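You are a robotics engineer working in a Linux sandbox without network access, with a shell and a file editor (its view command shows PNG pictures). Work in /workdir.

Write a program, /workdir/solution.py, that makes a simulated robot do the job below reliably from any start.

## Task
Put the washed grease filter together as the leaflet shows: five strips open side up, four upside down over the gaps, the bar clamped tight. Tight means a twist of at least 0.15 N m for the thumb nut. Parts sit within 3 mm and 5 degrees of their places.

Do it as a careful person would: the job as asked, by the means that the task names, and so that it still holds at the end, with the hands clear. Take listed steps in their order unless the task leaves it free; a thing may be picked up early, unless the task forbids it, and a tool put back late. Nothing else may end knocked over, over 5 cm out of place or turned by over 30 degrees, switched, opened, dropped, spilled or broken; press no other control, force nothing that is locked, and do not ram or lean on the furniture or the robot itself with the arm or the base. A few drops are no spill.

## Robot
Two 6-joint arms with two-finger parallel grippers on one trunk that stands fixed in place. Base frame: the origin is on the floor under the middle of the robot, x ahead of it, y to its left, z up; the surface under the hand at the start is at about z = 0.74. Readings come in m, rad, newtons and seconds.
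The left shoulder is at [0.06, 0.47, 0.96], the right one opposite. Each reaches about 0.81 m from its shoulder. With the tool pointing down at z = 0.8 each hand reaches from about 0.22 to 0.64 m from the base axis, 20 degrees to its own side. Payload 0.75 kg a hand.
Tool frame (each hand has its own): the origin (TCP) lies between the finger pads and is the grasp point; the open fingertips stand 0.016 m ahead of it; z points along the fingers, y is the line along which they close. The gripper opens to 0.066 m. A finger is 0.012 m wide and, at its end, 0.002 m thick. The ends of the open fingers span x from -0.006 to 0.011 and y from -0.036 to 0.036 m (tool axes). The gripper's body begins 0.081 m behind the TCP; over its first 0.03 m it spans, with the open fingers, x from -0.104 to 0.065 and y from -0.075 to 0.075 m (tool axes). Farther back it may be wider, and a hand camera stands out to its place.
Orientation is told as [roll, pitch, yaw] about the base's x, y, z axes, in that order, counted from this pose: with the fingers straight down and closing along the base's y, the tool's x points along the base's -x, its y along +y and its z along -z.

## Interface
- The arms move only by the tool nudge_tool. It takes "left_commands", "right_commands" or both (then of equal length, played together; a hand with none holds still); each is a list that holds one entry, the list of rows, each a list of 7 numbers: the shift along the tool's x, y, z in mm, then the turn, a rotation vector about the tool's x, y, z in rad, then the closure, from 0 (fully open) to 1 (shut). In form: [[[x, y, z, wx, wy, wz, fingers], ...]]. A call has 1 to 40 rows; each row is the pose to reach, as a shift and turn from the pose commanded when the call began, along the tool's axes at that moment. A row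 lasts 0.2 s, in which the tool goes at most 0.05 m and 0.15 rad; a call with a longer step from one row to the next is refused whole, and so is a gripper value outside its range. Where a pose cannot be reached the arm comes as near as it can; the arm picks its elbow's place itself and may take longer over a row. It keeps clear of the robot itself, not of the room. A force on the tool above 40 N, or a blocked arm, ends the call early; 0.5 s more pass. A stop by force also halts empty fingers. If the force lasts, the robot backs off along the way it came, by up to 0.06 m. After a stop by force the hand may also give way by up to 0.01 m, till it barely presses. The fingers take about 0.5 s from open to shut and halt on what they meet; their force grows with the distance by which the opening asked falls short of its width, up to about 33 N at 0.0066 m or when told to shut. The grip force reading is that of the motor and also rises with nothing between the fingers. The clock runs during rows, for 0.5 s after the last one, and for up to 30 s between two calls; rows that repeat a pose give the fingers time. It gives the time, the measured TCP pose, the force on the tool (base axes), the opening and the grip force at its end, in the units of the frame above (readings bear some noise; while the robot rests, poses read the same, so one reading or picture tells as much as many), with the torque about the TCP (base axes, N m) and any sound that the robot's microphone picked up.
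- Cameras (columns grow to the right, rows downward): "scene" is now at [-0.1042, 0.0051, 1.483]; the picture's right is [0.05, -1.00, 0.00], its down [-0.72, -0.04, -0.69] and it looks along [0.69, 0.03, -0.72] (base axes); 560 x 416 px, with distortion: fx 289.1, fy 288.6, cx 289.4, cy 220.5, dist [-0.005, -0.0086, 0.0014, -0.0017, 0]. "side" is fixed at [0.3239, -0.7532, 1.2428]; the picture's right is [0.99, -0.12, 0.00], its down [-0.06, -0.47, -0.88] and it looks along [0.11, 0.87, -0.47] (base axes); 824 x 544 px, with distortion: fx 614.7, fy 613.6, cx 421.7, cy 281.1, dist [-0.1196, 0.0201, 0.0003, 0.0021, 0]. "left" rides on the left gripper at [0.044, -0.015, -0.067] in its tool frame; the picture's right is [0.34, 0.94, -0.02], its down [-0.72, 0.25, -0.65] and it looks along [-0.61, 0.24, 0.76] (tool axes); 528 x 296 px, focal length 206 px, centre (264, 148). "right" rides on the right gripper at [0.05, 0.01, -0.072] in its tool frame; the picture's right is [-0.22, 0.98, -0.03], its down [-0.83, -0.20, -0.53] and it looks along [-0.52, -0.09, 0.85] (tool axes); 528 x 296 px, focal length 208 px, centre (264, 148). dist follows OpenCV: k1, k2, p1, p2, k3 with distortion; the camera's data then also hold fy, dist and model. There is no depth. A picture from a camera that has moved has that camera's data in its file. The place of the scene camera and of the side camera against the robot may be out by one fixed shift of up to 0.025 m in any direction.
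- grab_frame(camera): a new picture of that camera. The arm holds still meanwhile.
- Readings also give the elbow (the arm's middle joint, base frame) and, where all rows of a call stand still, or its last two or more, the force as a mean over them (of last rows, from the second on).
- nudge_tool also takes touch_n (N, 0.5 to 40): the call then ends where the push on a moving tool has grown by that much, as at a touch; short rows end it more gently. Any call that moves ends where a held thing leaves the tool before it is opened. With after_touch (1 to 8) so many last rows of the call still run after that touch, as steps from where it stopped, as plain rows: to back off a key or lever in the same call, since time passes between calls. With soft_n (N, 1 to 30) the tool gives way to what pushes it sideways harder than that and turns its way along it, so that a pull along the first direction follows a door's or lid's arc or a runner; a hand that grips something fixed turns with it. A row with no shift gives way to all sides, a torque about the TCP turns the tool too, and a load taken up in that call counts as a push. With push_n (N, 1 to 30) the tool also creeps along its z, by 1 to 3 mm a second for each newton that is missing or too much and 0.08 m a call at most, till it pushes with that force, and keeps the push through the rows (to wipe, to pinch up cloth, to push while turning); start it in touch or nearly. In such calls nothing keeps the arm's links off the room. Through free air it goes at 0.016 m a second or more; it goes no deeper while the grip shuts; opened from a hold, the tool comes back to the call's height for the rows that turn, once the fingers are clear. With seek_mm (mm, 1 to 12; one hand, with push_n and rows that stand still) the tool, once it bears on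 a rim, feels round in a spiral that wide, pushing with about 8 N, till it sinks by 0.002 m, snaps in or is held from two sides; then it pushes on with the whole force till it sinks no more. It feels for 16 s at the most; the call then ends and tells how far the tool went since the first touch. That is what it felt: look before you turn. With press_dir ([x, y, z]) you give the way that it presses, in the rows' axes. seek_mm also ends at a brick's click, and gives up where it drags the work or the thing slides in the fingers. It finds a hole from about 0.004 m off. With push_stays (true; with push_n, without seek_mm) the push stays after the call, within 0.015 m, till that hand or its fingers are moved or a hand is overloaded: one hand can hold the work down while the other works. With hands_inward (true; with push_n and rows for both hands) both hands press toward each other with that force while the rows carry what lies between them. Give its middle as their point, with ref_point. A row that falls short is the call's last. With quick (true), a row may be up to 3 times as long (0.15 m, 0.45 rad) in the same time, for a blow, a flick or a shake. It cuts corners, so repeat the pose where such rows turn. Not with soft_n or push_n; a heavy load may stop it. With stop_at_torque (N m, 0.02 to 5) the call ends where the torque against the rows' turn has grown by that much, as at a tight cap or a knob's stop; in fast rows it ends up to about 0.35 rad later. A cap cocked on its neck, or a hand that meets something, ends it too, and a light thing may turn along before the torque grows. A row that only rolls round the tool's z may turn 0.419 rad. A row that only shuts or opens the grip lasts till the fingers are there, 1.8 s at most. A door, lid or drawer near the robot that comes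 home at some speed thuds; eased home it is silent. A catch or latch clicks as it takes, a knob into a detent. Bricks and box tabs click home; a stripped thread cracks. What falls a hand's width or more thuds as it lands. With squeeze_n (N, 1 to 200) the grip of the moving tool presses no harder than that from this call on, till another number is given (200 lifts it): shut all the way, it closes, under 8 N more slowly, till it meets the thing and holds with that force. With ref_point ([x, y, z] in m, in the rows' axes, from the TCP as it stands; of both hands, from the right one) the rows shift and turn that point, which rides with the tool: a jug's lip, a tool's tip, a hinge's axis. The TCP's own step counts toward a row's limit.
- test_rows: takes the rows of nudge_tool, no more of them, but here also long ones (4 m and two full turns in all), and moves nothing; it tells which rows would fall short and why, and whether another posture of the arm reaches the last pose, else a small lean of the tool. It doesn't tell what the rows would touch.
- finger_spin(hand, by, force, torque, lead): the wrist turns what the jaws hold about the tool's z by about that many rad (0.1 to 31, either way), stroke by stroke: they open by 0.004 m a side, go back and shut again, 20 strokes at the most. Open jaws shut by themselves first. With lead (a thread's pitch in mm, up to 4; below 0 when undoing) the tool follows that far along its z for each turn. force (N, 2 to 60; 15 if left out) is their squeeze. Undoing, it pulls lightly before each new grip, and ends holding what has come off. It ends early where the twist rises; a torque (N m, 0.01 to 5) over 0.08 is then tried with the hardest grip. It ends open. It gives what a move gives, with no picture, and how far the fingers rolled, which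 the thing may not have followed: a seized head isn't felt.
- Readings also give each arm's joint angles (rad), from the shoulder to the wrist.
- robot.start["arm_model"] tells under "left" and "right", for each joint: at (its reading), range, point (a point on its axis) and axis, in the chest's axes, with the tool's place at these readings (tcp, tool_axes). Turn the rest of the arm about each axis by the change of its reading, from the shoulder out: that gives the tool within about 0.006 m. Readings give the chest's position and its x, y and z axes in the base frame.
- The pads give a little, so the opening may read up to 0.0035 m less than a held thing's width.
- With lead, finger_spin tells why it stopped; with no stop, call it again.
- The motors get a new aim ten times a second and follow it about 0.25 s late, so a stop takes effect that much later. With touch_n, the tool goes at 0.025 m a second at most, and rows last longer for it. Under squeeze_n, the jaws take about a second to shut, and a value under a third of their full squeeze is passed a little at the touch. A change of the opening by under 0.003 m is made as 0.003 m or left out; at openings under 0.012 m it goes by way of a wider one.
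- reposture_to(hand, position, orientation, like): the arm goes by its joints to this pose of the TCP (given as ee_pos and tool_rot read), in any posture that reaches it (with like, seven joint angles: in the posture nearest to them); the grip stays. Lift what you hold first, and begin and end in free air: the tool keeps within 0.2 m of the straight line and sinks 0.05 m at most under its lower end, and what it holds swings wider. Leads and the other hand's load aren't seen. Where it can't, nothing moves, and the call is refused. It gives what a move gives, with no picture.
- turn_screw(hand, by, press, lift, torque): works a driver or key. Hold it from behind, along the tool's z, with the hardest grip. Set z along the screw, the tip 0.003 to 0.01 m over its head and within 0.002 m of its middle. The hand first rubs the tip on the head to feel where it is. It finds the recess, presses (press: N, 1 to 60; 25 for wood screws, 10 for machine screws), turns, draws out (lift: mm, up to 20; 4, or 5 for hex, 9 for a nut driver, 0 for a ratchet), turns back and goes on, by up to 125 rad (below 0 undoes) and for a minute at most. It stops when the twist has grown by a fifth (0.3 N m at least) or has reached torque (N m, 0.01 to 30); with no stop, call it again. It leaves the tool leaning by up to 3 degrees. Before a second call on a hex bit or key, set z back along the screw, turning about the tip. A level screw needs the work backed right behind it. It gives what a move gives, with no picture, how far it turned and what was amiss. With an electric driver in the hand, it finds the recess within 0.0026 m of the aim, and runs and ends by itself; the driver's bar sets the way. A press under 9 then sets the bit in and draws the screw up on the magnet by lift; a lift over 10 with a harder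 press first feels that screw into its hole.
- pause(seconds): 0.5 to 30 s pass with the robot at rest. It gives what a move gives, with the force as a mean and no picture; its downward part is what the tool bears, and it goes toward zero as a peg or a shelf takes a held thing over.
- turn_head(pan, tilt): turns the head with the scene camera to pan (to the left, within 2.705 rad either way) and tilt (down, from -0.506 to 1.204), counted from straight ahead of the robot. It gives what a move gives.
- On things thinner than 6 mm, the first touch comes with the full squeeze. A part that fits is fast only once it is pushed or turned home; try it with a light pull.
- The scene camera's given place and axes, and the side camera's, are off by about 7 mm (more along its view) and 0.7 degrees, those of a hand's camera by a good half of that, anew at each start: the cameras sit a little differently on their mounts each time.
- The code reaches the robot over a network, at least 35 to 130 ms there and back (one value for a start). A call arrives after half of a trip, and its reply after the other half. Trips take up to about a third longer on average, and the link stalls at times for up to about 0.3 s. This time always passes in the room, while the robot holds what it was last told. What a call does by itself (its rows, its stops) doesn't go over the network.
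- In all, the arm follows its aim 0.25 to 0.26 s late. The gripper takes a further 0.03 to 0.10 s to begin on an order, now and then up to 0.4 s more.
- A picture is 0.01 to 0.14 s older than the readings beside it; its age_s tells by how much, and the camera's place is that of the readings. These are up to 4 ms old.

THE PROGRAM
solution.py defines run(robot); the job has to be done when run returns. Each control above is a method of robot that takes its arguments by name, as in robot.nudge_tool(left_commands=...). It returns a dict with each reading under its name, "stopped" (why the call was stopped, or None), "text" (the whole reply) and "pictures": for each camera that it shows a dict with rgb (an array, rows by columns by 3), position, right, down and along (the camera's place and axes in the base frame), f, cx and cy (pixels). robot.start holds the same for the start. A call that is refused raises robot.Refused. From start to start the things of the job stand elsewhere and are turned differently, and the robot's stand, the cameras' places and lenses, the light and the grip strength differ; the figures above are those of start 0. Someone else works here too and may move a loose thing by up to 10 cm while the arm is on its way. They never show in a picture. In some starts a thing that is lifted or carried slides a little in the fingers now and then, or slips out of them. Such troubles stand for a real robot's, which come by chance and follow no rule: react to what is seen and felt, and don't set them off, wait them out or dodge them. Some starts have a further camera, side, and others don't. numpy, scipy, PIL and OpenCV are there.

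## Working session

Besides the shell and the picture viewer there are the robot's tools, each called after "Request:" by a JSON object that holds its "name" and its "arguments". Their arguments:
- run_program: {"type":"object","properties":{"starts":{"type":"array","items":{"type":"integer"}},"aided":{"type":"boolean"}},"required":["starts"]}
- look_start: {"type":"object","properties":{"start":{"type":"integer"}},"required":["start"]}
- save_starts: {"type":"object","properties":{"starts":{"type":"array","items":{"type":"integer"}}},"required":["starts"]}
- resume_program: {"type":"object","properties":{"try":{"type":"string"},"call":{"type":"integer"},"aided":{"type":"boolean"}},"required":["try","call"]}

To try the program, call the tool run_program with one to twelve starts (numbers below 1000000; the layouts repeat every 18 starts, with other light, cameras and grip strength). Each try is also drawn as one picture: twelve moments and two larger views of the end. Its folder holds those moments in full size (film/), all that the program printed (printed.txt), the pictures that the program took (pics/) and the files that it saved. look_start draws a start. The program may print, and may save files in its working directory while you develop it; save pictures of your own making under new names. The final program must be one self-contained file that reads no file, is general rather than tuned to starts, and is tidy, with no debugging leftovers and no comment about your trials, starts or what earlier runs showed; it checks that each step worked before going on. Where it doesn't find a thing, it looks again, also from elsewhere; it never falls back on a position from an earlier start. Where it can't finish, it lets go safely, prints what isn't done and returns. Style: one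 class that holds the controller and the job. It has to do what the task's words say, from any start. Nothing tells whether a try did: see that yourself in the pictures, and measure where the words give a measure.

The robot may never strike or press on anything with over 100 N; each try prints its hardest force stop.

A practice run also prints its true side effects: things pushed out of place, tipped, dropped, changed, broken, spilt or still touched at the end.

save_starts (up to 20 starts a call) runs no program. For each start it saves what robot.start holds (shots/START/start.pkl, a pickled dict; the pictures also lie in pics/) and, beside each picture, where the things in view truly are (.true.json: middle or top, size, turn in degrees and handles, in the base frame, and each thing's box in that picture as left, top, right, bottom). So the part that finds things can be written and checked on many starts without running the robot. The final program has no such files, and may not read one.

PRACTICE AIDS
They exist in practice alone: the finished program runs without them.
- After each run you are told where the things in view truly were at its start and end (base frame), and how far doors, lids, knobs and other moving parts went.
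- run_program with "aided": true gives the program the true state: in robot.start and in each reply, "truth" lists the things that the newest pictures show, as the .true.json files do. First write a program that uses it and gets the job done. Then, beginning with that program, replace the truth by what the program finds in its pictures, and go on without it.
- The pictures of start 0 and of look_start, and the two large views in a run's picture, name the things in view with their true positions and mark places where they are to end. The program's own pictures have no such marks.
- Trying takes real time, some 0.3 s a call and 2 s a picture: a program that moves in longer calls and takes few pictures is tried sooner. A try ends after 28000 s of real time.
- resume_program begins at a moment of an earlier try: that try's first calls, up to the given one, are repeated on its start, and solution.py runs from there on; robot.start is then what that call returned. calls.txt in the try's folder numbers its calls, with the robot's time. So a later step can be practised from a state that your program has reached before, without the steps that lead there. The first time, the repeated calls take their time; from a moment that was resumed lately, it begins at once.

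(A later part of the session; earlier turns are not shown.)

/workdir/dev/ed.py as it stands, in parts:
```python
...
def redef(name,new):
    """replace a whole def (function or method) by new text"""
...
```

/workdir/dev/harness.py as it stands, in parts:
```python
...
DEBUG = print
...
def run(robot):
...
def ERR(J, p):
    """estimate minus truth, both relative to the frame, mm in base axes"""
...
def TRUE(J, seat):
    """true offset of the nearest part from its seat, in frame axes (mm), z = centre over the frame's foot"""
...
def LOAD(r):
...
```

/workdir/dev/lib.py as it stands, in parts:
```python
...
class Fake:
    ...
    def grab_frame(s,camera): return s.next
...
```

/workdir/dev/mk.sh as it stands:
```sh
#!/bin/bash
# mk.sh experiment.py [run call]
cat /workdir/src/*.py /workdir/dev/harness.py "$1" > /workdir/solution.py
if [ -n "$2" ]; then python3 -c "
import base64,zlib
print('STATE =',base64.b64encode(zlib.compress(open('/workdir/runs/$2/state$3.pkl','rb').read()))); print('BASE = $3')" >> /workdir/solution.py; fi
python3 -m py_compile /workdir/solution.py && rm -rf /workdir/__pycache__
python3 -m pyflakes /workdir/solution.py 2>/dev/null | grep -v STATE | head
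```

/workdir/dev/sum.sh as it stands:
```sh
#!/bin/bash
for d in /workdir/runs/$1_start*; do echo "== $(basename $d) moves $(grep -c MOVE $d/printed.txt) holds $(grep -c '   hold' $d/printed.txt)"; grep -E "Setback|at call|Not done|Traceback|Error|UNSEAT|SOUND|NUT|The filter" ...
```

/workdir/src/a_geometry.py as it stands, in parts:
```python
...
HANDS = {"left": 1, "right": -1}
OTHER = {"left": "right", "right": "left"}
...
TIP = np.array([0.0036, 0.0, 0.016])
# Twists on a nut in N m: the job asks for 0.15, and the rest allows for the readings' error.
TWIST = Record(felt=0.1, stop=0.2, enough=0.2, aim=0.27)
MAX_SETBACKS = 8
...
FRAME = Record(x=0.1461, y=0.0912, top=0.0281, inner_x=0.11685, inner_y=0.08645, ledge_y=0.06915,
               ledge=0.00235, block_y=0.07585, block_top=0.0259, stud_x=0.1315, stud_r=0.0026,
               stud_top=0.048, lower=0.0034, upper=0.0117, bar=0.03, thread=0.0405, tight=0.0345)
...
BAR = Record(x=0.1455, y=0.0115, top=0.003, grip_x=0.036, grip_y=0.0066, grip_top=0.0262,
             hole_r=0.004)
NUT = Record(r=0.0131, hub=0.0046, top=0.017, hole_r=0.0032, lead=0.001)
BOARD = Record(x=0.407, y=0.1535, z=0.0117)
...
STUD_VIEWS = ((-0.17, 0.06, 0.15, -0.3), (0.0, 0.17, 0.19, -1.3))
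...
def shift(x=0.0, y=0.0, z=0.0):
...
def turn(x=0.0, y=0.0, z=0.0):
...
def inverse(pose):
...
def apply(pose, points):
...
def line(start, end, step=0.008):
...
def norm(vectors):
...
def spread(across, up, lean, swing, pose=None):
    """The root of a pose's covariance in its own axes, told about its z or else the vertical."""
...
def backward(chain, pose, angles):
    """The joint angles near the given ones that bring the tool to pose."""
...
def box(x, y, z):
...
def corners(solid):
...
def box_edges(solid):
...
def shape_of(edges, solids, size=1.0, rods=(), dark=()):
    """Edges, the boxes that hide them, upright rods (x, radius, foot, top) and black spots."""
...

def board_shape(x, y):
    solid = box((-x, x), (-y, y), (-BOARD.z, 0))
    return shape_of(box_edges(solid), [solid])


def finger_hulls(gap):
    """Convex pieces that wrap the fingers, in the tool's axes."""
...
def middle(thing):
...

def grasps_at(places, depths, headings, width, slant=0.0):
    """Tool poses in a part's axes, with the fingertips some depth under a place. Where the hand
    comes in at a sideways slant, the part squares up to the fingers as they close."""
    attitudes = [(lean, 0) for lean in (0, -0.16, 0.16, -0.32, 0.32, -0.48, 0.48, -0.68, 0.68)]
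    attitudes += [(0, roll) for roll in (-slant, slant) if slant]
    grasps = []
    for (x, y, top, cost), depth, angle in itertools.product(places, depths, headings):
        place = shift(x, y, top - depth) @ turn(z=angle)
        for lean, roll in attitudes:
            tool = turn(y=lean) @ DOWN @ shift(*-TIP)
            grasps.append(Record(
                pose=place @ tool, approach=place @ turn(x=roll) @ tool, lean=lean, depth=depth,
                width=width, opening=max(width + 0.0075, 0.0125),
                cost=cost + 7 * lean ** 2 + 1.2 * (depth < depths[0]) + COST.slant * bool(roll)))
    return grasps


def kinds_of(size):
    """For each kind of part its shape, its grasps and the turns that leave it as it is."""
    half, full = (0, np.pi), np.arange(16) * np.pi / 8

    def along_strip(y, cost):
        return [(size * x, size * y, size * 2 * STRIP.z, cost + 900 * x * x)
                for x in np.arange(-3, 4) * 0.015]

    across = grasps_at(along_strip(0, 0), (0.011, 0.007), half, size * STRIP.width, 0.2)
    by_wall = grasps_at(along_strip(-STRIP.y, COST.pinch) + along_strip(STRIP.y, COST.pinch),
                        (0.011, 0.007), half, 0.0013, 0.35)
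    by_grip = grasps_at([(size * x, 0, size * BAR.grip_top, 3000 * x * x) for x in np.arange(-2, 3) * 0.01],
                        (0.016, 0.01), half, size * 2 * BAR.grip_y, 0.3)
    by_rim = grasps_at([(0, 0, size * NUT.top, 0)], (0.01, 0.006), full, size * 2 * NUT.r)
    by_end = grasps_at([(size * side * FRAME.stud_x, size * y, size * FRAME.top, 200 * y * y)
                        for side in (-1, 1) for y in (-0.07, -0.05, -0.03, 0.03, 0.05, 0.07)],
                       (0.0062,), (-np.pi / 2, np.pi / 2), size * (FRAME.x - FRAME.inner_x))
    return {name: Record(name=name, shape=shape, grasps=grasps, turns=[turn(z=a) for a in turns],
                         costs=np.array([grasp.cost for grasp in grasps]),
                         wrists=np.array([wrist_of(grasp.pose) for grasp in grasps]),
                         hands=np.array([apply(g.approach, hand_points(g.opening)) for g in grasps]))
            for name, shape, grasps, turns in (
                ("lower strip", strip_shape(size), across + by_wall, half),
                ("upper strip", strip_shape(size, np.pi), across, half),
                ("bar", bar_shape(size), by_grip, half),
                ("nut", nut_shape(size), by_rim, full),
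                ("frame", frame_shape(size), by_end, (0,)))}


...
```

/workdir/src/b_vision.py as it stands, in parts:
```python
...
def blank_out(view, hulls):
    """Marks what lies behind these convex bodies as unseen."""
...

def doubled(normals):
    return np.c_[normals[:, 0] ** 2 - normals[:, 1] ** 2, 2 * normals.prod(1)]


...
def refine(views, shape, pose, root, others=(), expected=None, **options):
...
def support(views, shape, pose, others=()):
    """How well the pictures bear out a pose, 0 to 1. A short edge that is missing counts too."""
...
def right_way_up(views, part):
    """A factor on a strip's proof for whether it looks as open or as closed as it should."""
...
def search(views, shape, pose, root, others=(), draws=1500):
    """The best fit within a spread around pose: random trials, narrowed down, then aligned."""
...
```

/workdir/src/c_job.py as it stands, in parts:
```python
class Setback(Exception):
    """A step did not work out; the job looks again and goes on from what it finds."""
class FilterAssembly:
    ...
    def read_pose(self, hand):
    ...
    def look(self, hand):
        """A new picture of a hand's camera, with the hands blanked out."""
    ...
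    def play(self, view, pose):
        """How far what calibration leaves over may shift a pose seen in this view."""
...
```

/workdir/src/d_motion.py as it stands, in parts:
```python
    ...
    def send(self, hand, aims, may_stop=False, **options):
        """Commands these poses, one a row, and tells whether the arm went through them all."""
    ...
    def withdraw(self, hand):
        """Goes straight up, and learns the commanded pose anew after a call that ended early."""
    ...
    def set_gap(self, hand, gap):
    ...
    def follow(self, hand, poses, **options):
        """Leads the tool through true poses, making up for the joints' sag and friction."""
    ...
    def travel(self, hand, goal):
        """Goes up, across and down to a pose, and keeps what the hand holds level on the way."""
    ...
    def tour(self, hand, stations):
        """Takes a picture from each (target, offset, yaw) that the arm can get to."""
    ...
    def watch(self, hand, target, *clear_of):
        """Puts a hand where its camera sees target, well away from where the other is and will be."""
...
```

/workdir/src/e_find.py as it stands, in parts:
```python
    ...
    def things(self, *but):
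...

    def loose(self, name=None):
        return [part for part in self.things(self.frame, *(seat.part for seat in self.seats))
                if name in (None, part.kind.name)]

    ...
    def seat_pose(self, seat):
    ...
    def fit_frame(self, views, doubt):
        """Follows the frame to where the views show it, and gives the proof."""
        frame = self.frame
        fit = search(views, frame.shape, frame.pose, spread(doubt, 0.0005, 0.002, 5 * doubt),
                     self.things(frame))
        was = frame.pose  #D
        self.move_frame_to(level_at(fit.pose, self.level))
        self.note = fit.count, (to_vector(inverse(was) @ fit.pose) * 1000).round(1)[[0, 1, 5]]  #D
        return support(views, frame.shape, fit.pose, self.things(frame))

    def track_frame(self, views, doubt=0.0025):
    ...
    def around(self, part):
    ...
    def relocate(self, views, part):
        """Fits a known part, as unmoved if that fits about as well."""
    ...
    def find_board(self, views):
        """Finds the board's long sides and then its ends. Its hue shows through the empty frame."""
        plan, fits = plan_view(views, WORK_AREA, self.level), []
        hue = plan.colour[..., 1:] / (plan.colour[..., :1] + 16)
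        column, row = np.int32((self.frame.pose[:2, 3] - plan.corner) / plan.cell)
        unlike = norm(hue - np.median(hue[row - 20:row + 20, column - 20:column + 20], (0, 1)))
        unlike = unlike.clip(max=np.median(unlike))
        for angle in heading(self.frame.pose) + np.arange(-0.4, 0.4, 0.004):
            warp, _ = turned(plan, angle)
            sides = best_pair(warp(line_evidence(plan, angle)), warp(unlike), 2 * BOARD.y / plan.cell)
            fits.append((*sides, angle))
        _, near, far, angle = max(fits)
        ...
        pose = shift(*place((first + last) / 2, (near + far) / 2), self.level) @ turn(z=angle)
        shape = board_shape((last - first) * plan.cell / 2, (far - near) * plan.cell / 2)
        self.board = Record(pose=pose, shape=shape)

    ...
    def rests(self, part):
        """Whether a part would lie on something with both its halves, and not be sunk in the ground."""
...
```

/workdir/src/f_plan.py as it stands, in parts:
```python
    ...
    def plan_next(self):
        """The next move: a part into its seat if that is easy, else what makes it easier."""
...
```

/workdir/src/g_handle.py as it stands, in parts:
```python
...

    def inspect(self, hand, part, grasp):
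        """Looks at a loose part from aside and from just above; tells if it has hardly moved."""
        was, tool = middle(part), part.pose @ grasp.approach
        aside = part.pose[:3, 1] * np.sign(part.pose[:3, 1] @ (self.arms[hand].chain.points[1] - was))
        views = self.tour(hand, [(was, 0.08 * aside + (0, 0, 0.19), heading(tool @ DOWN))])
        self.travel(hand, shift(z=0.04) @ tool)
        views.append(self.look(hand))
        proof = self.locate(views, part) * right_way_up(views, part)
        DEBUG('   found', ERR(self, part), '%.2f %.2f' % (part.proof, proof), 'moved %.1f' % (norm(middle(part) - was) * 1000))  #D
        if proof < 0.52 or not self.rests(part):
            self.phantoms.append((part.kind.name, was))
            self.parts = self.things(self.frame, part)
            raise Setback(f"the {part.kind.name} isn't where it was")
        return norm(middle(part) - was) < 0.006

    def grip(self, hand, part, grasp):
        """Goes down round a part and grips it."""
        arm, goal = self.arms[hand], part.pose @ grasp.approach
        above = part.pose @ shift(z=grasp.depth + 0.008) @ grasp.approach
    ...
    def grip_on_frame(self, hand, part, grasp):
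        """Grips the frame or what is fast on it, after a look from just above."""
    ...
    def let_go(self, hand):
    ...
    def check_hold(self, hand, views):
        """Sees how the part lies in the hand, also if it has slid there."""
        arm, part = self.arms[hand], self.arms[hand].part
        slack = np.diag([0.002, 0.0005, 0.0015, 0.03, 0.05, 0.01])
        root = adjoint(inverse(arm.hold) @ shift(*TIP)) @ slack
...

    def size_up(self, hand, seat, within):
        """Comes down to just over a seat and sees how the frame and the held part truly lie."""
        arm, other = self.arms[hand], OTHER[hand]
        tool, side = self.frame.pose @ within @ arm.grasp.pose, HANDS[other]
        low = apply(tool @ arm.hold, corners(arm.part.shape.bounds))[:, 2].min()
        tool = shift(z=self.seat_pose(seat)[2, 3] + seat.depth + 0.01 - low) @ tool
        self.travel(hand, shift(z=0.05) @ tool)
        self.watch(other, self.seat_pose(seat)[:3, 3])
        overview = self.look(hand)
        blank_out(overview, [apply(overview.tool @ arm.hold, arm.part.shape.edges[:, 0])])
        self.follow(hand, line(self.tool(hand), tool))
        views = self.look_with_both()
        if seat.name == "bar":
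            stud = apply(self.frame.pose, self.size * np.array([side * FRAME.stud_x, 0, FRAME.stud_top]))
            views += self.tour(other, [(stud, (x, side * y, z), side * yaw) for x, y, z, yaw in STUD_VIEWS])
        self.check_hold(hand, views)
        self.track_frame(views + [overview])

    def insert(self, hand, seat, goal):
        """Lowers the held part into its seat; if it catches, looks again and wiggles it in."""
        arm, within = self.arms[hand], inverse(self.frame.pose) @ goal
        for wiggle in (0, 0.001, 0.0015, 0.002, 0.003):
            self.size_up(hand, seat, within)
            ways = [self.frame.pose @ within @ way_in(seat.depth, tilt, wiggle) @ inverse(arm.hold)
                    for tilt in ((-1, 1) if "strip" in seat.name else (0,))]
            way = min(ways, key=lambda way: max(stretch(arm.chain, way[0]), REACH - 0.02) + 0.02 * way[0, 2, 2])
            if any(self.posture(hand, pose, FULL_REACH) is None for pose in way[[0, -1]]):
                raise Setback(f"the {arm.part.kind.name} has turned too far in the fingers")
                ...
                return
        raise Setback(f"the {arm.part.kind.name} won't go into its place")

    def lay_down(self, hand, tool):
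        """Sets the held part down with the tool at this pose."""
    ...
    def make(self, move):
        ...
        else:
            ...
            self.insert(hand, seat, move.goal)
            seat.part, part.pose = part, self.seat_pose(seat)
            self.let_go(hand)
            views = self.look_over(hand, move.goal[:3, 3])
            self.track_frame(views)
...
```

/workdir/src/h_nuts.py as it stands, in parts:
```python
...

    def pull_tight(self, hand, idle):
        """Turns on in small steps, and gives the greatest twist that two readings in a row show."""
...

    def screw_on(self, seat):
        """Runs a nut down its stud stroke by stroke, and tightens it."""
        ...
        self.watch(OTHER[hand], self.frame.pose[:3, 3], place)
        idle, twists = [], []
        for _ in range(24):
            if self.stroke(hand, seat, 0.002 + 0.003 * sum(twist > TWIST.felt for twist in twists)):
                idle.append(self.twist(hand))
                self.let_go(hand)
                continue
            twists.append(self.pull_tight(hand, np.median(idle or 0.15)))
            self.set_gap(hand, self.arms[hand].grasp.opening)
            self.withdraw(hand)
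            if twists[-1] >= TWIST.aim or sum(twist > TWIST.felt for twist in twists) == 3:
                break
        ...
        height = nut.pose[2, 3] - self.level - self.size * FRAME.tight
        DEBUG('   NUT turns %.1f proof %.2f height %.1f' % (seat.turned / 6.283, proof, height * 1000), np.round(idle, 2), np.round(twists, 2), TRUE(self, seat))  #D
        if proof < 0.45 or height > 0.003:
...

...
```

View /workdir/v/a.png

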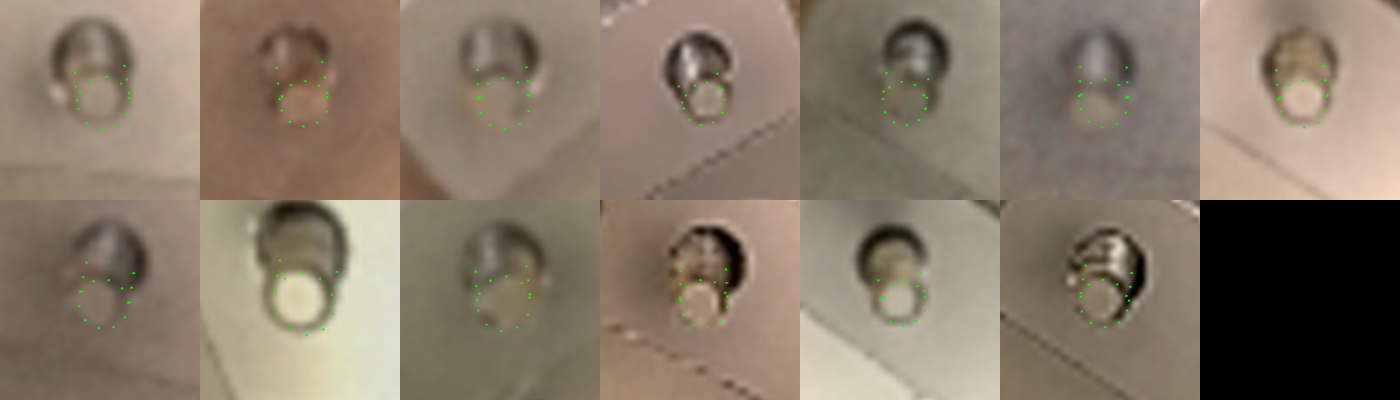

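```bash
cd /workdir && export OMP_NUM_THREADS=1 && python3 - <<'E'
import sys; sys.path.insert(0,'dev'); from ed import *
# ground
redef('board_shape','''
def board_shape(x, y):
    """The board, together with the table under it."""
    solid = box((-x, x), (-y, y), (-0.2, 0))
    return shape_of(box_edges(solid), [solid])
''')
# openings
sub('def grasps_at(places, depths, headings, width, slant=0.0):','def grasps_at(places, depths, headings, width, slant=0.0, spare=0.0075):')
sub('opening=max(width + 0.0075, 0.0125),','opening=width + spare,')
sub('half, 0.0013, 0.35)','half, 0.0013, 0.35, 0.0112)')
sub('half, size * 2 * BAR.grip_y, 0.3)','half, size * 2 * BAR.grip_y, 0.3, 0.01)')
sub('full, size * 2 * NUT.r)','full, size * 2 * NUT.r, 0, 0.011)')
# masking
sub('''def doubled(normals):''','''def without(view, hull):
    """A copy of a view with one more body blanked out."""
    view = Record(**{**vars(view), "free": view.free.copy(), "field": None})
    blank_out(view, [hull])
    return view


def doubled(normals):''')
sub('''        frame = self.frame
        fit = search(views, frame.shape, frame.pose, spread(doubt, 0.0005, 0.002, 5 * doubt),
                     self.things(frame))''','''        frame, others = self.frame, self.lying()
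        fit = search(views, frame.shape, frame.pose, spread(doubt, 0.0005, 0.002, 5 * doubt), others)''')
sub('return support(views, frame.shape, fit.pose, self.things(frame))','return support(views, frame.shape, fit.pose, others)')
sub('''    def loose(self, name=None):''','''    def lying(self):
        return self.things(self.frame, *(arm.part for arm in self.arms.values()))

    def loose(self, name=None):''')
redef('inspect','''
    def inspect(self, hand, part, grasp):
        """Looks at a loose part from aside and from just above; tells if it has hardly moved."""
        was = middle(part)
        aside = part.pose[:3, 1] * np.sign(part.pose[:3, 1] @ (self.arms[hand].chain.points[1] - was))
        views = self.tour(hand, [(was, 0.09 * aside + (0, 0, 0.18), np.arctan2(-aside[1], -aside[0]))])
        self.travel(hand, shift(z=0.04) @ part.pose @ grasp.approach)
        views.append(self.look(hand))
        self.relocate(views, part)
        proof = min(part.proof * right_way_up(views, part),
                    0.1 + support(views[-1:], part.shape, part.pose, self.around(part)))
        DEBUG('   found', ERR(self, part), '%.2f %.2f' % (part.proof, proof), 'moved %.1f' % (norm(middle(part) - was) * 1000))  #D
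        if proof < 0.5 or not self.rests(part):
            self.phantoms.append((part.kind.name, was))
            self.parts = self.things(self.frame, part)
            raise Setback(f"the {part.kind.name} isn't where it was")
        return norm(middle(part) - was) < 0.006
''')
sub('slack = np.diag([0.002, 0.0005, 0.0015, 0.03, 0.05, 0.01])','slack = np.diag([0.002, 0.0007, 0.0015, 0.004 + 0.8 * arm.grasp.width, 0.05, 0.01])')
redef('size_up','''
    def size_up(self, hand, seat, within):
        """Comes down to just over a seat and sees how the frame and the held part truly lie."""
        arm, other = self.arms[hand], OTHER[hand]
        tool, side = self.frame.pose @ within @ arm.grasp.pose, HANDS[other]
        hull = apply(arm.hold, np.concatenate(arm.part.shape.edges))
        low = apply(tool @ arm.hold, corners(arm.part.shape.bounds))[:, 2].min()
        tool = shift(z=self.seat_pose(seat)[2, 3] + seat.depth + 0.01 - low) @ tool
        self.travel(hand, shift(z=0.05) @ tool)
        self.watch(other, self.seat_pose(seat)[:3, 3])
        overview = self.look(hand)
        self.follow(hand, line(self.tool(hand), tool))
        near, views = self.look(hand), [self.look(other)]
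        if seat.name == "bar":
            stud = apply(self.frame.pose, self.size * np.array([side * FRAME.stud_x, 0, FRAME.stud_top]))
            views += self.tour(other, [(stud, (x, side * y, z), side * yaw) for x, y, z, yaw in STUD_VIEWS])
        own = [without(view, apply(view.tool, hull)) for view in (overview, near)]
        bare = [without(view, apply(near.tool, hull)) for view in views]
        self.track_frame(own + bare)
        self.fit_frame(own, 0.001)
        DEBUG('   own', *self.note)  #D
        for view, clear in zip(views, bare):
            seen = refine([clear], self.frame.shape, self.frame.pose, 3 * self.play(view, self.frame.pose),
                          self.lying())
            view.pose = self.frame.pose @ inverse(seen.pose) @ view.pose
        self.check_hold(hand, [near] + views)
''')
sub('''    def insert(self, hand, seat, goal):''','''    def centre(self, hand, seat):
        """Nudges the held part sideways to the middle of a seat that leaves it much play."""
        arm, place = self.arms[hand], self.seat_pose(seat)
        for _ in range(8):
            miss = (inverse(place) @ self.tool(hand) @ arm.hold)[1, 3]
            DEBUG(' %.1f' % (miss * 1000), end='')  #D
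            if abs(miss) < 0.0007:
                break
            self.send(hand, [shift(*-miss * place[:3, 1]) @ arm.command])
        DEBUG()  #D

    def seek(self, hand, seat):
        """Feels for the stud with the nut that bears on it, and tells whether the nut went on."""
        arm = self.arms[hand]
        self.send(hand, [arm.command] * 2, may_stop=True, push_n=8, seek_mm=4)
        DEBUG(self.reading['text'].split('head pan')[1], ((self.tool(hand) @ arm.hold - self.seat_pose(seat))[:3, 3] * 1000).round(1), self.reading[hand + '_contact_force'])  #D
        arm.command = self.read_pose(hand)
        return (self.tool(hand) @ arm.hold - self.seat_pose(seat))[2, 3] < 0.004

    def insert(self, hand, seat, goal):''')
sub('''            else:
                return
        raise Setback(f"the {arm.part.kind.name} won't go into its place")''','''            else:
                if seat.name == "upper strip":
                    self.centre(hand, seat)
                return self.let_go(hand)
            if seat.name == "nut" and self.seek(hand, seat):
                arm.part = None
                self.set_gap(hand, arm.grasp.opening)
                return self.withdraw(hand)
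            if seat.name == "nut":
                self.withdraw(hand)
        raise Setback(f"the {arm.part.kind.name} won't go into its place")''')
sub('''            seat.part, part.pose = part, self.seat_pose(seat)
            self.let_go(hand)
''','''            seat.part, part.pose = part, self.seat_pose(seat)
''')
redef('twist','''
    def twist_after(self, hand, angle):
        """Turns the fingertips on clockwise. Gives the torque against that, with the wrist's friction."""
        self.send(hand, [self.arms[hand].command @ shift(*TIP) @ turn(z=angle) @ shift(*-TIP)] * 2)
        return self.reading[f"{hand}_wrist_torque"][2]

    def wind_back(self, hand, seat):
        """The pose of a nut on its stud, turned so that the wrist has a whole stroke ahead."""
        arm, sunk = self.arms[hand], min(seat.turned / (2 * np.pi) * NUT.lead, FRAME.thread - FRAME.tight)
        pose = shift(z=-self.size * sunk) @ self.seat_pose(seat)
        angles = backward(arm.chain, pose @ seat.part.kind.grasps[0].pose, self.angles(hand))
        return pose @ turn(z=2.75 - HANDS[hand] * (angles - arm.offsets)[5])
''')
redef('stroke','''
    def stroke(self, hand, seat, friction, press):
        """Grips a nut and turns it till it resists or the wrist is spent. Gives the twist reached.
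        It bears down on the nut, which keeps the frame from turning along."""
        nut, grasp, twist = seat.part, seat.part.kind.grasps[0], 0.0
        nut.pose = self.wind_back(hand, seat)
        self.grip_on_frame(hand, nut, grasp)
        self.arms[hand].part = None
        for angle in np.arange(1, 21) * NUT.step:
            self.follow(hand, [shift(z=-press) @ nut.pose @ turn(z=-angle) @ grasp.pose])
            seat.turned += NUT.step
            DEBUG(' %.0f/%.0f' % (100 * (self.reading[f"{hand}_wrist_torque"][2] - friction), self.reading[hand + '_contact_force'][2]), end='')  #D
            if self.reading[f"{hand}_wrist_torque"][2] - friction > TWIST.felt:
                twist = self.pull_tight(hand, friction)
                if twist > TWIST.felt:
                    break
        DEBUG(' z %.1f' % ((self.tool(hand) - nut.pose @ grasp.pose)[2, 3] * 1000))  #D
        self.let_go(hand)
        return twist
''')
redef('pull_tight','''
    def pull_tight(self, hand, friction):
        """Turns on in small steps, and gives the greatest mean twist of three readings in a row."""
        twists, best = [self.twist_after(hand, 0.02) - friction for _ in range(2)], 0.0
        for _ in range(10):
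            twists.append(self.twist_after(hand, 0.02) - friction)
            best = max(best, np.mean(twists[-3:]))
            if not TWIST.felt < best < TWIST.aim:
                break
        DEBUG('   twists', np.int32(np.array(twists) * 100), end='')  #D
        return best
''')
sub('''        idle, twists = [], []
        for _ in range(24):
            if self.stroke(hand, seat, 0.002 + 0.003 * sum(twist > TWIST.felt for twist in twists)):
                idle.append(self.twist(hand))
                self.let_go(hand)
                continue
            twists.append(self.pull_tight(hand, np.median(idle or 0.15)))
            self.set_gap(hand, self.arms[hand].grasp.opening)
            self.withdraw(hand)
''','''        self.travel(hand, shift(z=0.04) @ self.wind_back(hand, seat) @ nut.kind.grasps[0].pose)
        friction, twists = np.mean([self.twist_after(hand, NUT.step) for _ in range(12)]), []
        DEBUG('   friction %.2f' % friction)  #D
        for _ in range(16):
            twists.append(self.stroke(hand, seat, friction, 0.005))
''')
sub("np.round(idle, 2), ","")
sub('lead=0.001)','lead=0.001, step=0.25)')
sub('TWIST = Record(felt=0.1, stop=0.2, enough=0.2, aim=0.27)','TWIST = Record(felt=0.08, enough=0.19, aim=0.25)')
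E
cat > dev/e4.py <<'E'
MAX_SETBACKS=3
def main(r):
    J=LOAD(r)
    J.make(J.plan_next()); J.screw_on([s for s in J.seats if s.name=='nut' and s.part][0])
E
dev/mk.sh dev/e4.py 019_start3 671
```

```text
(no output)
```

Request:
{"name": "resume_program", "arguments": {"try": "019_start3", "call": 671, "aided": true}}

```text
start 3: the program ran to its end; ended at 1510 s after 286 calls; force stops 0; side effects: none; picture: runs/020_start3/film.png
truly, at the start (base frame, m): filter frame middle [0.527, 0.021, 0.772], turned -98.0 degrees; baffle strip middle [0.546, 0.199, 0.758], turned 86.0 degrees; baffle strip middle [0.558, 0.246, 0.758], turned 83.0 degrees; baffle strip middle [0.417, 0.282, 0.758], turned -9.0 degrees; baffle strip middle [0.584, 0.341, 0.758], turned 135.0 degrees; baffle strip middle [0.519, 0.453, 0.754], turned 29.0 degrees; baffle strip middle [0.506, -0.133, 0.758], turned -100.0 degrees; baffle strip middle [0.49, -0.192, 0.758], turned -105.0 degrees; baffle strip middle [0.517, -0.252, 0.758], turned -97.0 degrees; baffle strip middle [0.468, -0.301, 0.758], turned -111.0 degrees; clamp bar middle [0.399, 0.029, 0.763], turned 84.0 degrees; thumb nut middle [0.365, 0.129, 0.758], turned 39.0 degrees; thumb nut middle [0.442, -0.37, 0.749], turned 139.0 degrees; filter parts board middle [0.504, 0.031, 0.744], turned -97.0 degrees; leaflet middle [0.772, -0.062, 0.871], turned -93.0 degrees
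truly, at the end (base frame, m): filter frame middle [0.442, -0.049, 0.772], turned -100.0 degrees; baffle strip middle [0.45, -0.005, 0.761], turned 80.0 degrees; baffle strip middle [0.457, 0.038, 0.761], turned 80.0 degrees; baffle strip middle [0.442, -0.048, 0.761], turned -100.0 degrees; baffle strip middle [0.434, -0.092, 0.761], turned 80.0 degrees; baffle strip middle [0.427, -0.136, 0.761], turned -100.0 degrees; baffle strip middle [0.454, 0.018, 0.768], turned 80.0 degrees; baffle strip middle [0.429, -0.112, 0.768], turned -100.0 degrees; baffle strip middle [0.438, -0.068, 0.768], turned -101.0 degrees; baffle strip middle [0.445, -0.026, 0.768], turned -101.0 degrees; clamp bar middle [0.442, -0.048, 0.788], turned 79.0 degrees; thumb nut middle [0.463, 0.066, 0.788], turned 3.0 degrees; thumb nut middle [0.442, -0.37, 0.748], turned 139.0 degrees; filter parts board middle [0.505, 0.031, 0.744], turned -97.0 degrees; leaflet middle [0.772, -0.062, 0.871], turned -93.0 degrees
.4 of 23.2 33.2
   frame 0.68 314 [-0.3  0.9  0.8]
   own 206 [-0.  -0.3 -1.4]
   hold 0.72 [ 0.   0.1 -0.3  1.9 -3.4 -0.1] err [0.  1.1 1. ] tilt 1/1
   settle 2 [-0.5  0.5 -1.4 -0.5  0.6 -1.4]
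   in [ 0.4 -2.8  8.5] [3.4, -4.1, 14.7]
, tilt: [0.099, 0.901] [ 0.7 -1.7  7.3] [-7.0, 7.0, 9.4]
   frame 0.68 308 [0.1 0.7 2.7]
   own 204 [ 0.  -0.1 -0. ]
   hold 0.65 [-0.1 -0.  -0.2  0.6  7.3 -0.1] err [0.2 0.6 0.6] tilt 1/1
   settle 2 [-0.7  0.2 -1.1 -0.7  0.2 -1. ]
   in [ 0.3 -0.1  7.5] [3.7, -2.2, 14.0]
, tilt: [0.099, 0.901]
stopped in row 2 (left hand): it sank and bears again, or is held from two sides; the commanded pose is now the measured one [-0.3  0.6 -0.1] [2.6, -2.2, 3.2]
   frame 0.71 328 [ 0.1  0.  -0.1]
   seated 0.68 [ 0.4  0.  -0.5 -0.1  0.   0.2] TRUE [ 0.2  0.5 43. ]
SCREW left call 42
   friction 0.09
   frame 0.71 304 [-0.5  0.2  6. ]
   settle 1 [-0.1 -0.1 -1.4]
   down [ 0.2 -0.2 -1.5]
   gap 22.0 of 23.2 33.1
 1/8 2/7 -3/7 -1/7 -3/6 1/6 3/7 3/7 4/8 2/8 -5/8 0/8 5/7 0/9 0/5 -1/2 0/0 1/-0 1/3 0/2 z -2.4
   frame 0.69 305 [-0.8 -0.4 -3.6]
   settle 2 [ 0.3 -1.   1.6]
   down [-0.6 -1.3 -0.1]
   gap 22.0 of 23.2 33.9
 3/10 -2/7 0/5 -2/6 1/5 2/6 -1/7 2/6 6/6 0/6 5/6 4/6 3/10 2/9 4/3 4/3 3/-2 2/-2 1/-2 1/-2 z -0.8
   frame 0.75 290 [-1.4 -0.5 -2.1]
   settle 3 [ 1.  -0.6  1.1]
   down [-0.8  0.4  0.9]
   gap 21.7 of 23.2 33.0
 2/7 -1/7 1/6 0/6 -4/7 -3/6 5/5 2/4 1/4 1/6 3/7 4/10 3/10 3/11 0/9 8/11   twists [ 0  0 -3] 2/10 -3/7 3/9 -1/10 z -0.2
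   frame 0.74 288 [-1.2 -0.4 -0.3]
   settle 2 [0.6 0.  1.5]
   down [-0.5  0.1 -0.3]
   gap 21.7 of 23.2 33.4
 4/5 6/5 -5/4 -2/4 0/3 4/4 3/5 1/4 7/2 -1/10 1/6 2/7 1/7 5/7 3/6 -2/-2 8/-1   twists [ 6 -1  4] 2/5 4/7 3/8 z -2.0
   frame 0.73 307 [-1.  -0.1  0.1]
   settle 1 [0.5 1.  0.3]
   down [ 0.7 -0.2  1.7]
   gap 21.7 of 23.2 33.2
 0/11 -3/8 2/8 -2/6 4/6 2/7 3/8 2/6 3/6 1/5 4/5 4/9 4/11 3/10 -3/6 0/9 3/10 1/8 -4/9 -1/9 z 0.1
   frame 0.72 280 [-1.4 -1.  -6.7]
   settle 1 [-0.2  0.   1.4]
   down [-1.1  0.1  0.8]
   gap 21.7 of 23.2 32.8
 3/7 2/5 -4/6 5/7 1/6 1/4 2/4 0/3 0/10 -2/4 2/9 3/8 0/8 -5/3 0/8 0/6 1/9 4/4 -3/3 -4/8 z -0.8
   frame 0.75 284 [-1.8 -0.5 -3.3]
   settle 1 [-0.4  1.  -0.9]
   down [-0.5 -0.8  2. ]
   gap 21.4 of 23.2 33.0
 0/7 1/7 3/6 2/7 2/7 2/5 14/5   twists [13 15 16 16 18 16 19 24 22 26 26 27] z 1.5
   frame 0.70 432 [-1.1 -1.  -7.5]
   NUT turns 5.1 proof 0.66 height -0.5 [0.   0.   0.   0.03 0.   0.   0.26] TRUE [-8.9 -3.3 38. ]
calls 287 pics 28 real 609 cpu 6 robot 1510
```

```bash
cd /workdir && sed -i 's/self.twist_after(hand, 0.02)/self.twist_after(hand, 0.025)/' src/h_nuts.py && cat > dev/e4.py <<'E'
MAX_SETBACKS=3
def main(r):
    J=LOAD(r)
    J.screw_on([s for s in J.seats if s.name=='nut' and s.part][0])
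E
dev/mk.sh dev/e4.py 019_start8 850
```

```text
(no output)
```

Request:
{"name": "resume_program", "arguments": {"try": "019_start8", "call": 850, "aided": true}}

```text
start 8: the program ran to its end; ended at 1887 s after 351 calls; force stops 0; side effects: none; picture: runs/021_start8/film.png
truly, at the start (base frame, m): filter frame middle [0.463, 0.013, 0.778], turned -84.0 degrees; baffle strip middle [0.444, 0.187, 0.764], turned 89.0 degrees; baffle strip middle [0.445, 0.241, 0.764], turned 96.0 degrees; baffle strip middle [0.446, 0.298, 0.764], turned 105.0 degrees; baffle strip middle [0.415, 0.355, 0.764], turned 96.0 degrees; baffle strip middle [0.392, 0.449, 0.76], turned 58.0 degrees; baffle strip middle [0.481, -0.16, 0.764], turned 101.0 degrees; baffle strip middle [0.48, -0.212, 0.764], turned 101.0 degrees; baffle strip middle [0.518, -0.257, 0.764], turned 94.0 degrees; baffle strip middle [0.517, -0.316, 0.764], turned 97.0 degrees; clamp bar middle [0.319, -0.009, 0.769], turned -86.0 degrees; thumb nut middle [0.283, 0.27, 0.764], turned -48.0 degrees; thumb nut middle [0.49, -0.409, 0.753], turned -174.0 degrees; filter parts board middle [0.442, 0.016, 0.751], turned -84.0 degrees; leaflet middle [0.757, -0.018, 0.878], turned -88.0 degrees
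truly, at the end (base frame, m): filter frame middle [0.439, -0.048, 0.778], turned -81.0 degrees; baffle strip middle [0.431, -0.005, 0.767], turned 99.0 degrees; baffle strip middle [0.438, -0.048, 0.767], turned 99.0 degrees; baffle strip middle [0.424, 0.039, 0.767], turned 99.0 degrees; baffle strip middle [0.446, -0.091, 0.767], turned 99.0 degrees; baffle strip middle [0.453, -0.135, 0.767], turned -81.0 degrees; baffle strip middle [0.449, -0.114, 0.775], turned 99.0 degrees; baffle strip middle [0.441, -0.069, 0.775], turned 99.0 degrees; baffle strip middle [0.436, -0.028, 0.775], turned 99.0 degrees; baffle strip middle [0.428, 0.016, 0.775], turned 99.0 degrees; clamp bar middle [0.439, -0.048, 0.795], turned -81.0 degrees; thumb nut middle [0.283, 0.27, 0.764], turned -48.0 degrees; thumb nut middle [0.457, -0.163, 0.795], turned 42.0 degrees; filter parts board middle [0.442, 0.016, 0.751], turned -84.0 degrees; leaflet middle [0.757, -0.018, 0.878], turned -88.0 degrees
SCREW right call 1
   friction 0.09
   frame 0.73 277 [0.3 0.  2.9]
   settle 1 [ 0.4 -0.6 -0.2]
   down [-0.3 -0.7  1.7]
   gap 22.5 of 23.1 21.0
 5/8 4/8 5/7 6/7 1/9 -0/8 9/8   twists [0 0 3] -0/9 2/7 3/6 3/6 1/8 2/7 6/10 11/11   twists [ 0 -1  2] 4/8 10/9   twists [10 -2  7] 6/12 4/10 2/10 z -0.1
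   frame 0.71 251 [ 0.4 -0.6  1.8]
   settle 3 [0.  0.2 0.6]
   down [1.1 0.9 1.7]
   gap 22.3 of 23.1 20.9
 6/9 7/10 -1/8 2/10 -1/10 5/10 6/9 1/9 3/10 6/8 8/8 9/8   twists [4 0 8] 2/9 -2/8 11/10   twists [3 5 0] -1/9 8/7 7/8 7/8 5/9 z -1.2
   frame 0.72 246 [ 1.  -0.6  4.5]
   settle 3 [ 1.3  0.2 -0.1]
   down [ 0.9 -0.4  0.2]
   gap 21.6 of 23.1 21.1
 4/11 -0/6 4/7 3/6 4/7 7/8 3/7 -0/7 -1/6 2/7 -2/8 8/8 7/10 -0/11 2/10 1/8 4/7 11/9   twists [ 0  1 -1] 4/9 -0/8 z -1.7
   frame 0.73 270 [ 0.4 -0.1  0.9]
   settle 1 [ 0.3 -0.5  1.7]
   down [ 0.1 -0.4  1. ]
   gap 21.7 of 23.1 21.3
 -1/11 7/9 5/9 2/8 -5/7 6/6 2/6 -2/6 5/6 1/7 -0/6 4/7 4/10 4/9 3/9 2/11 11/11   twists [12  1 12  7  7  7  4 10  1 11 -1  1] z -0.4
   frame 0.73 266 [ 0.6 -1.   5.1]
   settle 2 [ 0.5 -0.8  0.3]
   down [0.4 0.3 1. ]
   gap 22.1 of 23.1 21.2
 7/8 4/9 3/8 3/7 4/6 -1/6 7/6 -3/6 -1/6 7/7 9/9   twists [5 4 0] 7/9 -0/10 8/10 8/10 5/12 7/10 3/7 4/9 5/10 z -1.0
   frame 0.73 269 [ 0.5 -0.3  2.8]
   settle 1 [ 0.7 -0.6  1.2]
   down [-0.   1.2  1.2]
   gap 21.6 of 23.1 20.9
 5/12 2/8 1/9 3/8 -2/7 -0/8 8/7 6/7 5/5 6/6 6/11 -0/11 7/10 10/12   twists [ 1 10  1] 11/10   twists [1 7 4] -0/6 2/8 5/9 5/12 5/10 z -0.8
   frame 0.76 265 [ 1.3 -0.4  1.3]
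   settle 1 [-0.2 -0.6  0.9]
   down [-0.   0.8  0.6]
   gap 21.7 of 23.1 21.3
 8/8 1/6 -1/7 2/7 2/7 4/6 -1/7 4/4 -2/5 -0/6 10/9   twists [6 4 5] 5/6 4/8 10/10   twists [7 0 0] 6/8 6/9 -0/8 2/6 5/10 9/10   twists [0 2 5] z -1.5
   frame 0.74 269 [ 1.  -0.5  2.4]
   settle 1 [-0.  -0.5  2. ]
   down [0.3 0.2 0.8]
   gap 21.6 of 23.1 20.6
 -0/10 -0/11 5/7 -0/6 2/8 -3/7 -3/7 -0/7 5/7 4/7 1/12 9/11   twists [7 1 8] 6/8 9/10   twists [1 1 1] 8/9 11/11   twists [-2  1  0] 1/8 2/10 8/10 6/10 z -1.0
   frame 0.74 269 [ 0.6 -0.3  0.9]
   settle 1 [-0.2  0.7  0.6]
   down [-0.7  0.6  1. ]
   gap 21.6 of 23.1 21.3
 -0/13 6/8 4/7 -0/7 19/7   twists [11 18 25 19 18 23 27 22 29] z 0.2
   frame 0.65 471 [ 1.1 -0.6  2.3]
   NUT turns 6.4 proof 0.65 height 0.2 [0.05 0.03 0.   0.09 0.03 0.05 0.03 0.   0.27] 
calls 352 pics 21 real 767 cpu 4 robot 1887
```

```bash
cd /workdir && python3 - <<'E'
import sys; sys.path.insert(0,'dev'); from ed import *
sub('def stroke(self, hand, seat, friction, press):','def stroke(self, hand, seat, idle):')
sub('''            self.follow(hand, [shift(z=-press) @ nut.pose @ turn(z=-angle) @ grasp.pose])
            seat.turned += NUT.step
            DEBUG(' %.0f/%.0f' % (100 * (self.reading[f"{hand}_wrist_torque"][2] - friction), self.reading[hand + '_contact_force'][2]), end='')  #D
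            if self.reading[f"{hand}_wrist_torque"][2] - friction > TWIST.felt:
                twist = self.pull_tight(hand, friction)
''','''            self.follow(hand, [shift(z=-NUT.press) @ nut.pose @ turn(z=-angle) @ grasp.pose])
            seat.turned += NUT.step
            idle.append(self.reading[f"{hand}_wrist_torque"][2])
            DEBUG(' %.0f/%.0f' % (100 * (idle[-1] - np.median(idle)), self.reading[hand + '_contact_force'][2]), end='')  #D
            if idle[-1] - np.median(idle) > TWIST.felt:
                twist = self.pull_tight(hand, np.median(idle))
''')
sub('''        friction, twists = np.mean([self.twist_after(hand, NUT.step) for _ in range(12)]), []
        DEBUG('   friction %.2f' % friction)  #D
        for _ in range(16):
            twists.append(self.stroke(hand, seat, friction, 0.005))
''','''        idle, twists = [self.twist_after(hand, NUT.step) for _ in range(12)], []
        DEBUG('   friction %.2f' % np.median(idle))  #D
        for _ in range(16):
            twists.append(self.stroke(hand, seat, idle))
''')
sub('step=0.25)','step=0.25, press=0.005)')
sub('TWIST = Record(felt=0.08, enough=0.19, aim=0.25)','TWIST = Record(felt=0.08, enough=0.19, aim=0.24)')
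E
cat >> dev/harness.py <<'E'
def FINAL(J):
    J.robot.turn_head(pan=0.0, tilt=0.9); tr = J.robot.grab_frame(camera='scene').get('truth')
    if not tr or not J.seats: return
    J.robot.tf = [t for t in tr if t['name'] == 'filter frame'][0]
    print('FINAL', ' '.join(TRUE(J, s)[5:].replace('  ', ' ') for s in J.seats[5:]), 'twists', np.round([s.twist for s in J.seats[-2:]], 2))
E
cat > dev/e2.py <<'E'
MAX_SETBACKS=7
def main(r):
    J=r.job=FilterAssembly(r); J.run(); FINAL(J); print('\n'*1+' '*2500)
E
sed -i 's/NUT|The filter/NUT|FINAL|The filter/; s/cut -c1-150/cut -c1-170/' dev/sum.sh
rm -rf runs/017_* runs/018_* runs/01[0-6]_* ; dev/mk.sh dev/e2.py; cd dev; OMP_NUM_THREADS=1 timeout 500 python3 t9.py 0 6 9 11 | cut -c1-200
```

```text
Traceback (most recent call last):
  File "/workdir/dev/t9.py", line 21, in <module>
    J=synth(k); out=[]; t0=time.time(); f0=J.frame.pose[:2,3]
  File "/workdir/dev/t9.py", line 17, in synth
    if 'board' in t['name']: J.board=Record(pose=level_at(tpose(t),J.level),shape=board_shape(t['size'][0]/.816))
                                                                                  ~~~~~~~~~~~^^^^^^^^^^^^^^^^^^^
TypeError: board_shape() missing 1 required positional argument: 'y'
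```

Request:
{"name": "run_program", "arguments": {"starts": [0,6,9,11,12,14,16,17,5,7,15,2], "aided": true}}

```text
start 0: the program ran to its end; ended at 2099 s after 1277 calls; force stops 0; side effects: none; picture: runs/022_start0/film.png
truly, at the start (base frame, m): filter frame middle [0.458, 0.046, 0.774], turned -82.0 degrees; baffle strip middle [0.463, 0.223, 0.76], turned -84.0 degrees; baffle strip middle [0.455, 0.276, 0.76], turned 96.0 degrees; baffle strip middle [0.466, 0.328, 0.76], turned 89.0 degrees; baffle strip middle [0.549, 0.415, 0.76], turned -161.0 degrees; baffle strip middle [0.473, 0.478, 0.757], turned -27.0 degrees; baffle strip middle [0.452, -0.143, 0.76], turned 91.0 degrees; baffle strip middle [0.451, -0.199, 0.76], turned 93.0 degrees; baffle strip middle [0.453, -0.247, 0.76], turned 91.0 degrees; baffle strip middle [0.463, -0.304, 0.76], turned 100.0 degrees; clamp bar middle [0.34, 0.198, 0.764], turned 80.0 degrees; thumb nut middle [0.305, 0.308, 0.76], turned 159.0 degrees; thumb nut middle [0.289, -0.217, 0.76], turned 142.0 degrees; filter parts board middle [0.43, 0.05, 0.746], turned -91.0 degrees; leaflet middle [0.741, 0.104, 0.873], turned -82.0 degrees
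truly, at the end (base frame, m): filter frame middle [0.453, -0.056, 0.774], turned -84.0 degrees; baffle strip middle [0.45, -0.011, 0.762], turned -84.0 degrees; baffle strip middle [0.453, -0.056, 0.762], turned 96.0 degrees; baffle strip middle [0.458, -0.101, 0.762], turned 96.0 degrees; baffle strip middle [0.463, -0.145, 0.762], turned 96.0 degrees; baffle strip middle [0.445, 0.033, 0.762], turned -84.0 degrees; baffle strip middle [0.461, -0.124, 0.77], turned 96.0 degrees; baffle strip middle [0.455, -0.079, 0.77], turned 96.0 degrees; baffle strip middle [0.452, -0.035, 0.77], turned 96.0 degrees; baffle strip middle [0.447, 0.009, 0.77], turned 96.0 degrees; clamp bar middle [0.453, -0.057, 0.791], turned 96.0 degrees; thumb nut middle [0.442, 0.062, 0.791], turned 113.0 degrees; thumb nut middle [0.465, -0.174, 0.791], turned 83.0 degrees
                                                                                                                                                                                                                                                                                                                                                                                                                                                                                                                                                                                                                                                                                                                                                                                                                                                                                                                                                                                                                                                                                                                                                                                                                                                                                                                                                                                                                                                                                                                                                                                              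                                                                                                                                                                                                                                                                                                                                                                                                                                                                                                                                                                                                                                                                                                                                                                                                                                                                                                                                                    
calls 1278 pics 270 real 3613 cpu 277 robot 2098

start 6: the program ran to its end; ended at 2467 s after 1596 calls; force stops 0; side effects: none; picture: runs/022_start6/film.png
truly, at the start (base frame, m): filter frame middle [0.517, 0.057, 0.764], turned -100.0 degrees; baffle strip middle [0.533, 0.243, 0.75], turned 79.0 degrees; baffle strip middle [0.407, 0.41, 0.75], turned -25.0 degrees; baffle strip middle [0.531, 0.337, 0.75], turned 84.0 degrees; baffle strip middle [0.538, 0.385, 0.75], turned 82.0 degrees; baffle strip middle [0.638, 0.489, 0.746], turned -20.0 degrees; baffle strip middle [0.466, -0.124, 0.75], turned -96.0 degrees; baffle strip middle [0.436, -0.171, 0.75], turned -94.0 degrees; baffle strip middle [0.447, -0.236, 0.75], turned -104.0 degrees; baffle strip middle [0.407, -0.281, 0.75], turned -103.0 degrees; clamp bar middle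 [0.335, 0.066, 0.755], turned -96.0 degrees; thumb nut middle [0.57, 0.29, 0.75], turned -103.0 degrees; thumb nut middle [0.281, -0.24, 0.75], turned 40.0 degrees; filter parts board middle [0.462, 0.066, 0.736], turned -101.0 degrees
truly, at the end (base frame, m): filter frame middle [0.391, 0.076, 0.764], turned -99.0 degrees; baffle strip middle [0.399, 0.121, 0.753], turned 81.0 degrees; baffle strip middle [0.406, 0.167, 0.753], turned -99.0 degrees; baffle strip middle [0.391, 0.075, 0.753], turned 81.0 degrees; baffle strip middle [0.384, 0.03, 0.753], turned 81.0 degrees; baffle strip middle [0.377, -0.016, 0.753], turned -99.0 degrees; baffle strip middle [0.402, 0.143, 0.761], turned 81.0 degrees; baffle strip middle [0.395, 0.098, 0.761], turned -99.0 degrees; baffle strip middle [0.38, 0.008, 0.761], turned -100.0 degrees; baffle strip middle [0.388, 0.053, 0.761], turned -100.0 degrees; clamp bar middle [0.391, 0.075, 0.782], turned -99.0 degrees; thumb nut middle [0.411, 0.196, 0.782], turned -89.0 degrees; thumb nut middle [0.371, -0.045, 0.782], turned 63.0 degrees
                                                                                                                                                                                                                                                                                                                                                                                                                                                                                                                                                                                                                                                                                                                                                                                                                                                                                                                                                                                                                                                                                                                                                                                                                                                                                                                                                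                                                                                                                                                                                                                                                                                                                                                                                                                                                                                                                                                                                                                                                                                                                                                                                                                                                                                                                                                                                                                                                                                                                                                                                                  
calls 1597 pics 325 real 4259 cpu 285 robot 2467

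start 9: the program ran to its end; ended at 2221 s after 1425 calls; force stops 0; side effects: none; picture: runs/022_start9/film.png
truly, at the start (base frame, m): filter frame middle [0.498, 0.064, 0.78], turned -112.0 degrees; baffle strip middle [0.515, 0.239, 0.765], turned 79.0 degrees; baffle strip middle [0.543, 0.285, 0.765], turned 76.0 degrees; baffle strip middle [0.555, 0.334, 0.765], turned 80.0 degrees; baffle strip middle [0.572, 0.379, 0.765], turned 78.0 degrees; baffle strip middle [0.539, 0.439, 0.765], turned -107.0 degrees; baffle strip middle [0.424, -0.095, 0.765], turned -105.0 degrees; baffle strip middle [0.425, -0.152, 0.765], turned -112.0 degrees; baffle strip middle [0.423, -0.22, 0.765], turned -103.0 degrees; baffle strip middle [0.418, -0.276, 0.765], turned -102.0 degrees; clamp bar middle [0.363, 0.112, 0.77], turned 71.0 degrees; thumb nut middle [0.454, 0.383, 0.765], turned -177.0 degrees; thumb nut middle [0.305, -0.095, 0.765], turned -100.0 degrees; filter parts board middle [0.464, 0.077, 0.752], turned -104.0 degrees
truly, at the end (base frame, m): filter frame middle [0.484, 0.018, 0.78], turned -112.0 degrees; baffle strip middle [0.502, 0.06, 0.768], turned 68.0 degrees; baffle strip middle [0.485, 0.018, 0.768], turned 68.0 degrees; baffle strip middle [0.468, -0.025, 0.768], turned -112.0 degrees; baffle strip middle [0.519, 0.102, 0.768], turned 68.0 degrees; baffle strip middle [0.45, -0.067, 0.768], turned -112.0 degrees; baffle strip middle [0.494, 0.04, 0.776], turned 68.0 degrees; baffle strip middle [0.511, 0.082, 0.776], turned 67.0 degrees; baffle strip middle [0.459, -0.046, 0.776], turned -112.0 degrees; baffle strip middle [0.475, -0.004, 0.776], turned -112.0 degrees; clamp bar middle [0.485, 0.018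, 0.797], turned 68.0 degrees; thumb nut middle [0.53, 0.129, 0.797], turned -165.0 degrees; thumb nut middle [0.439, -0.094, 0.797], turned -94.0 degrees
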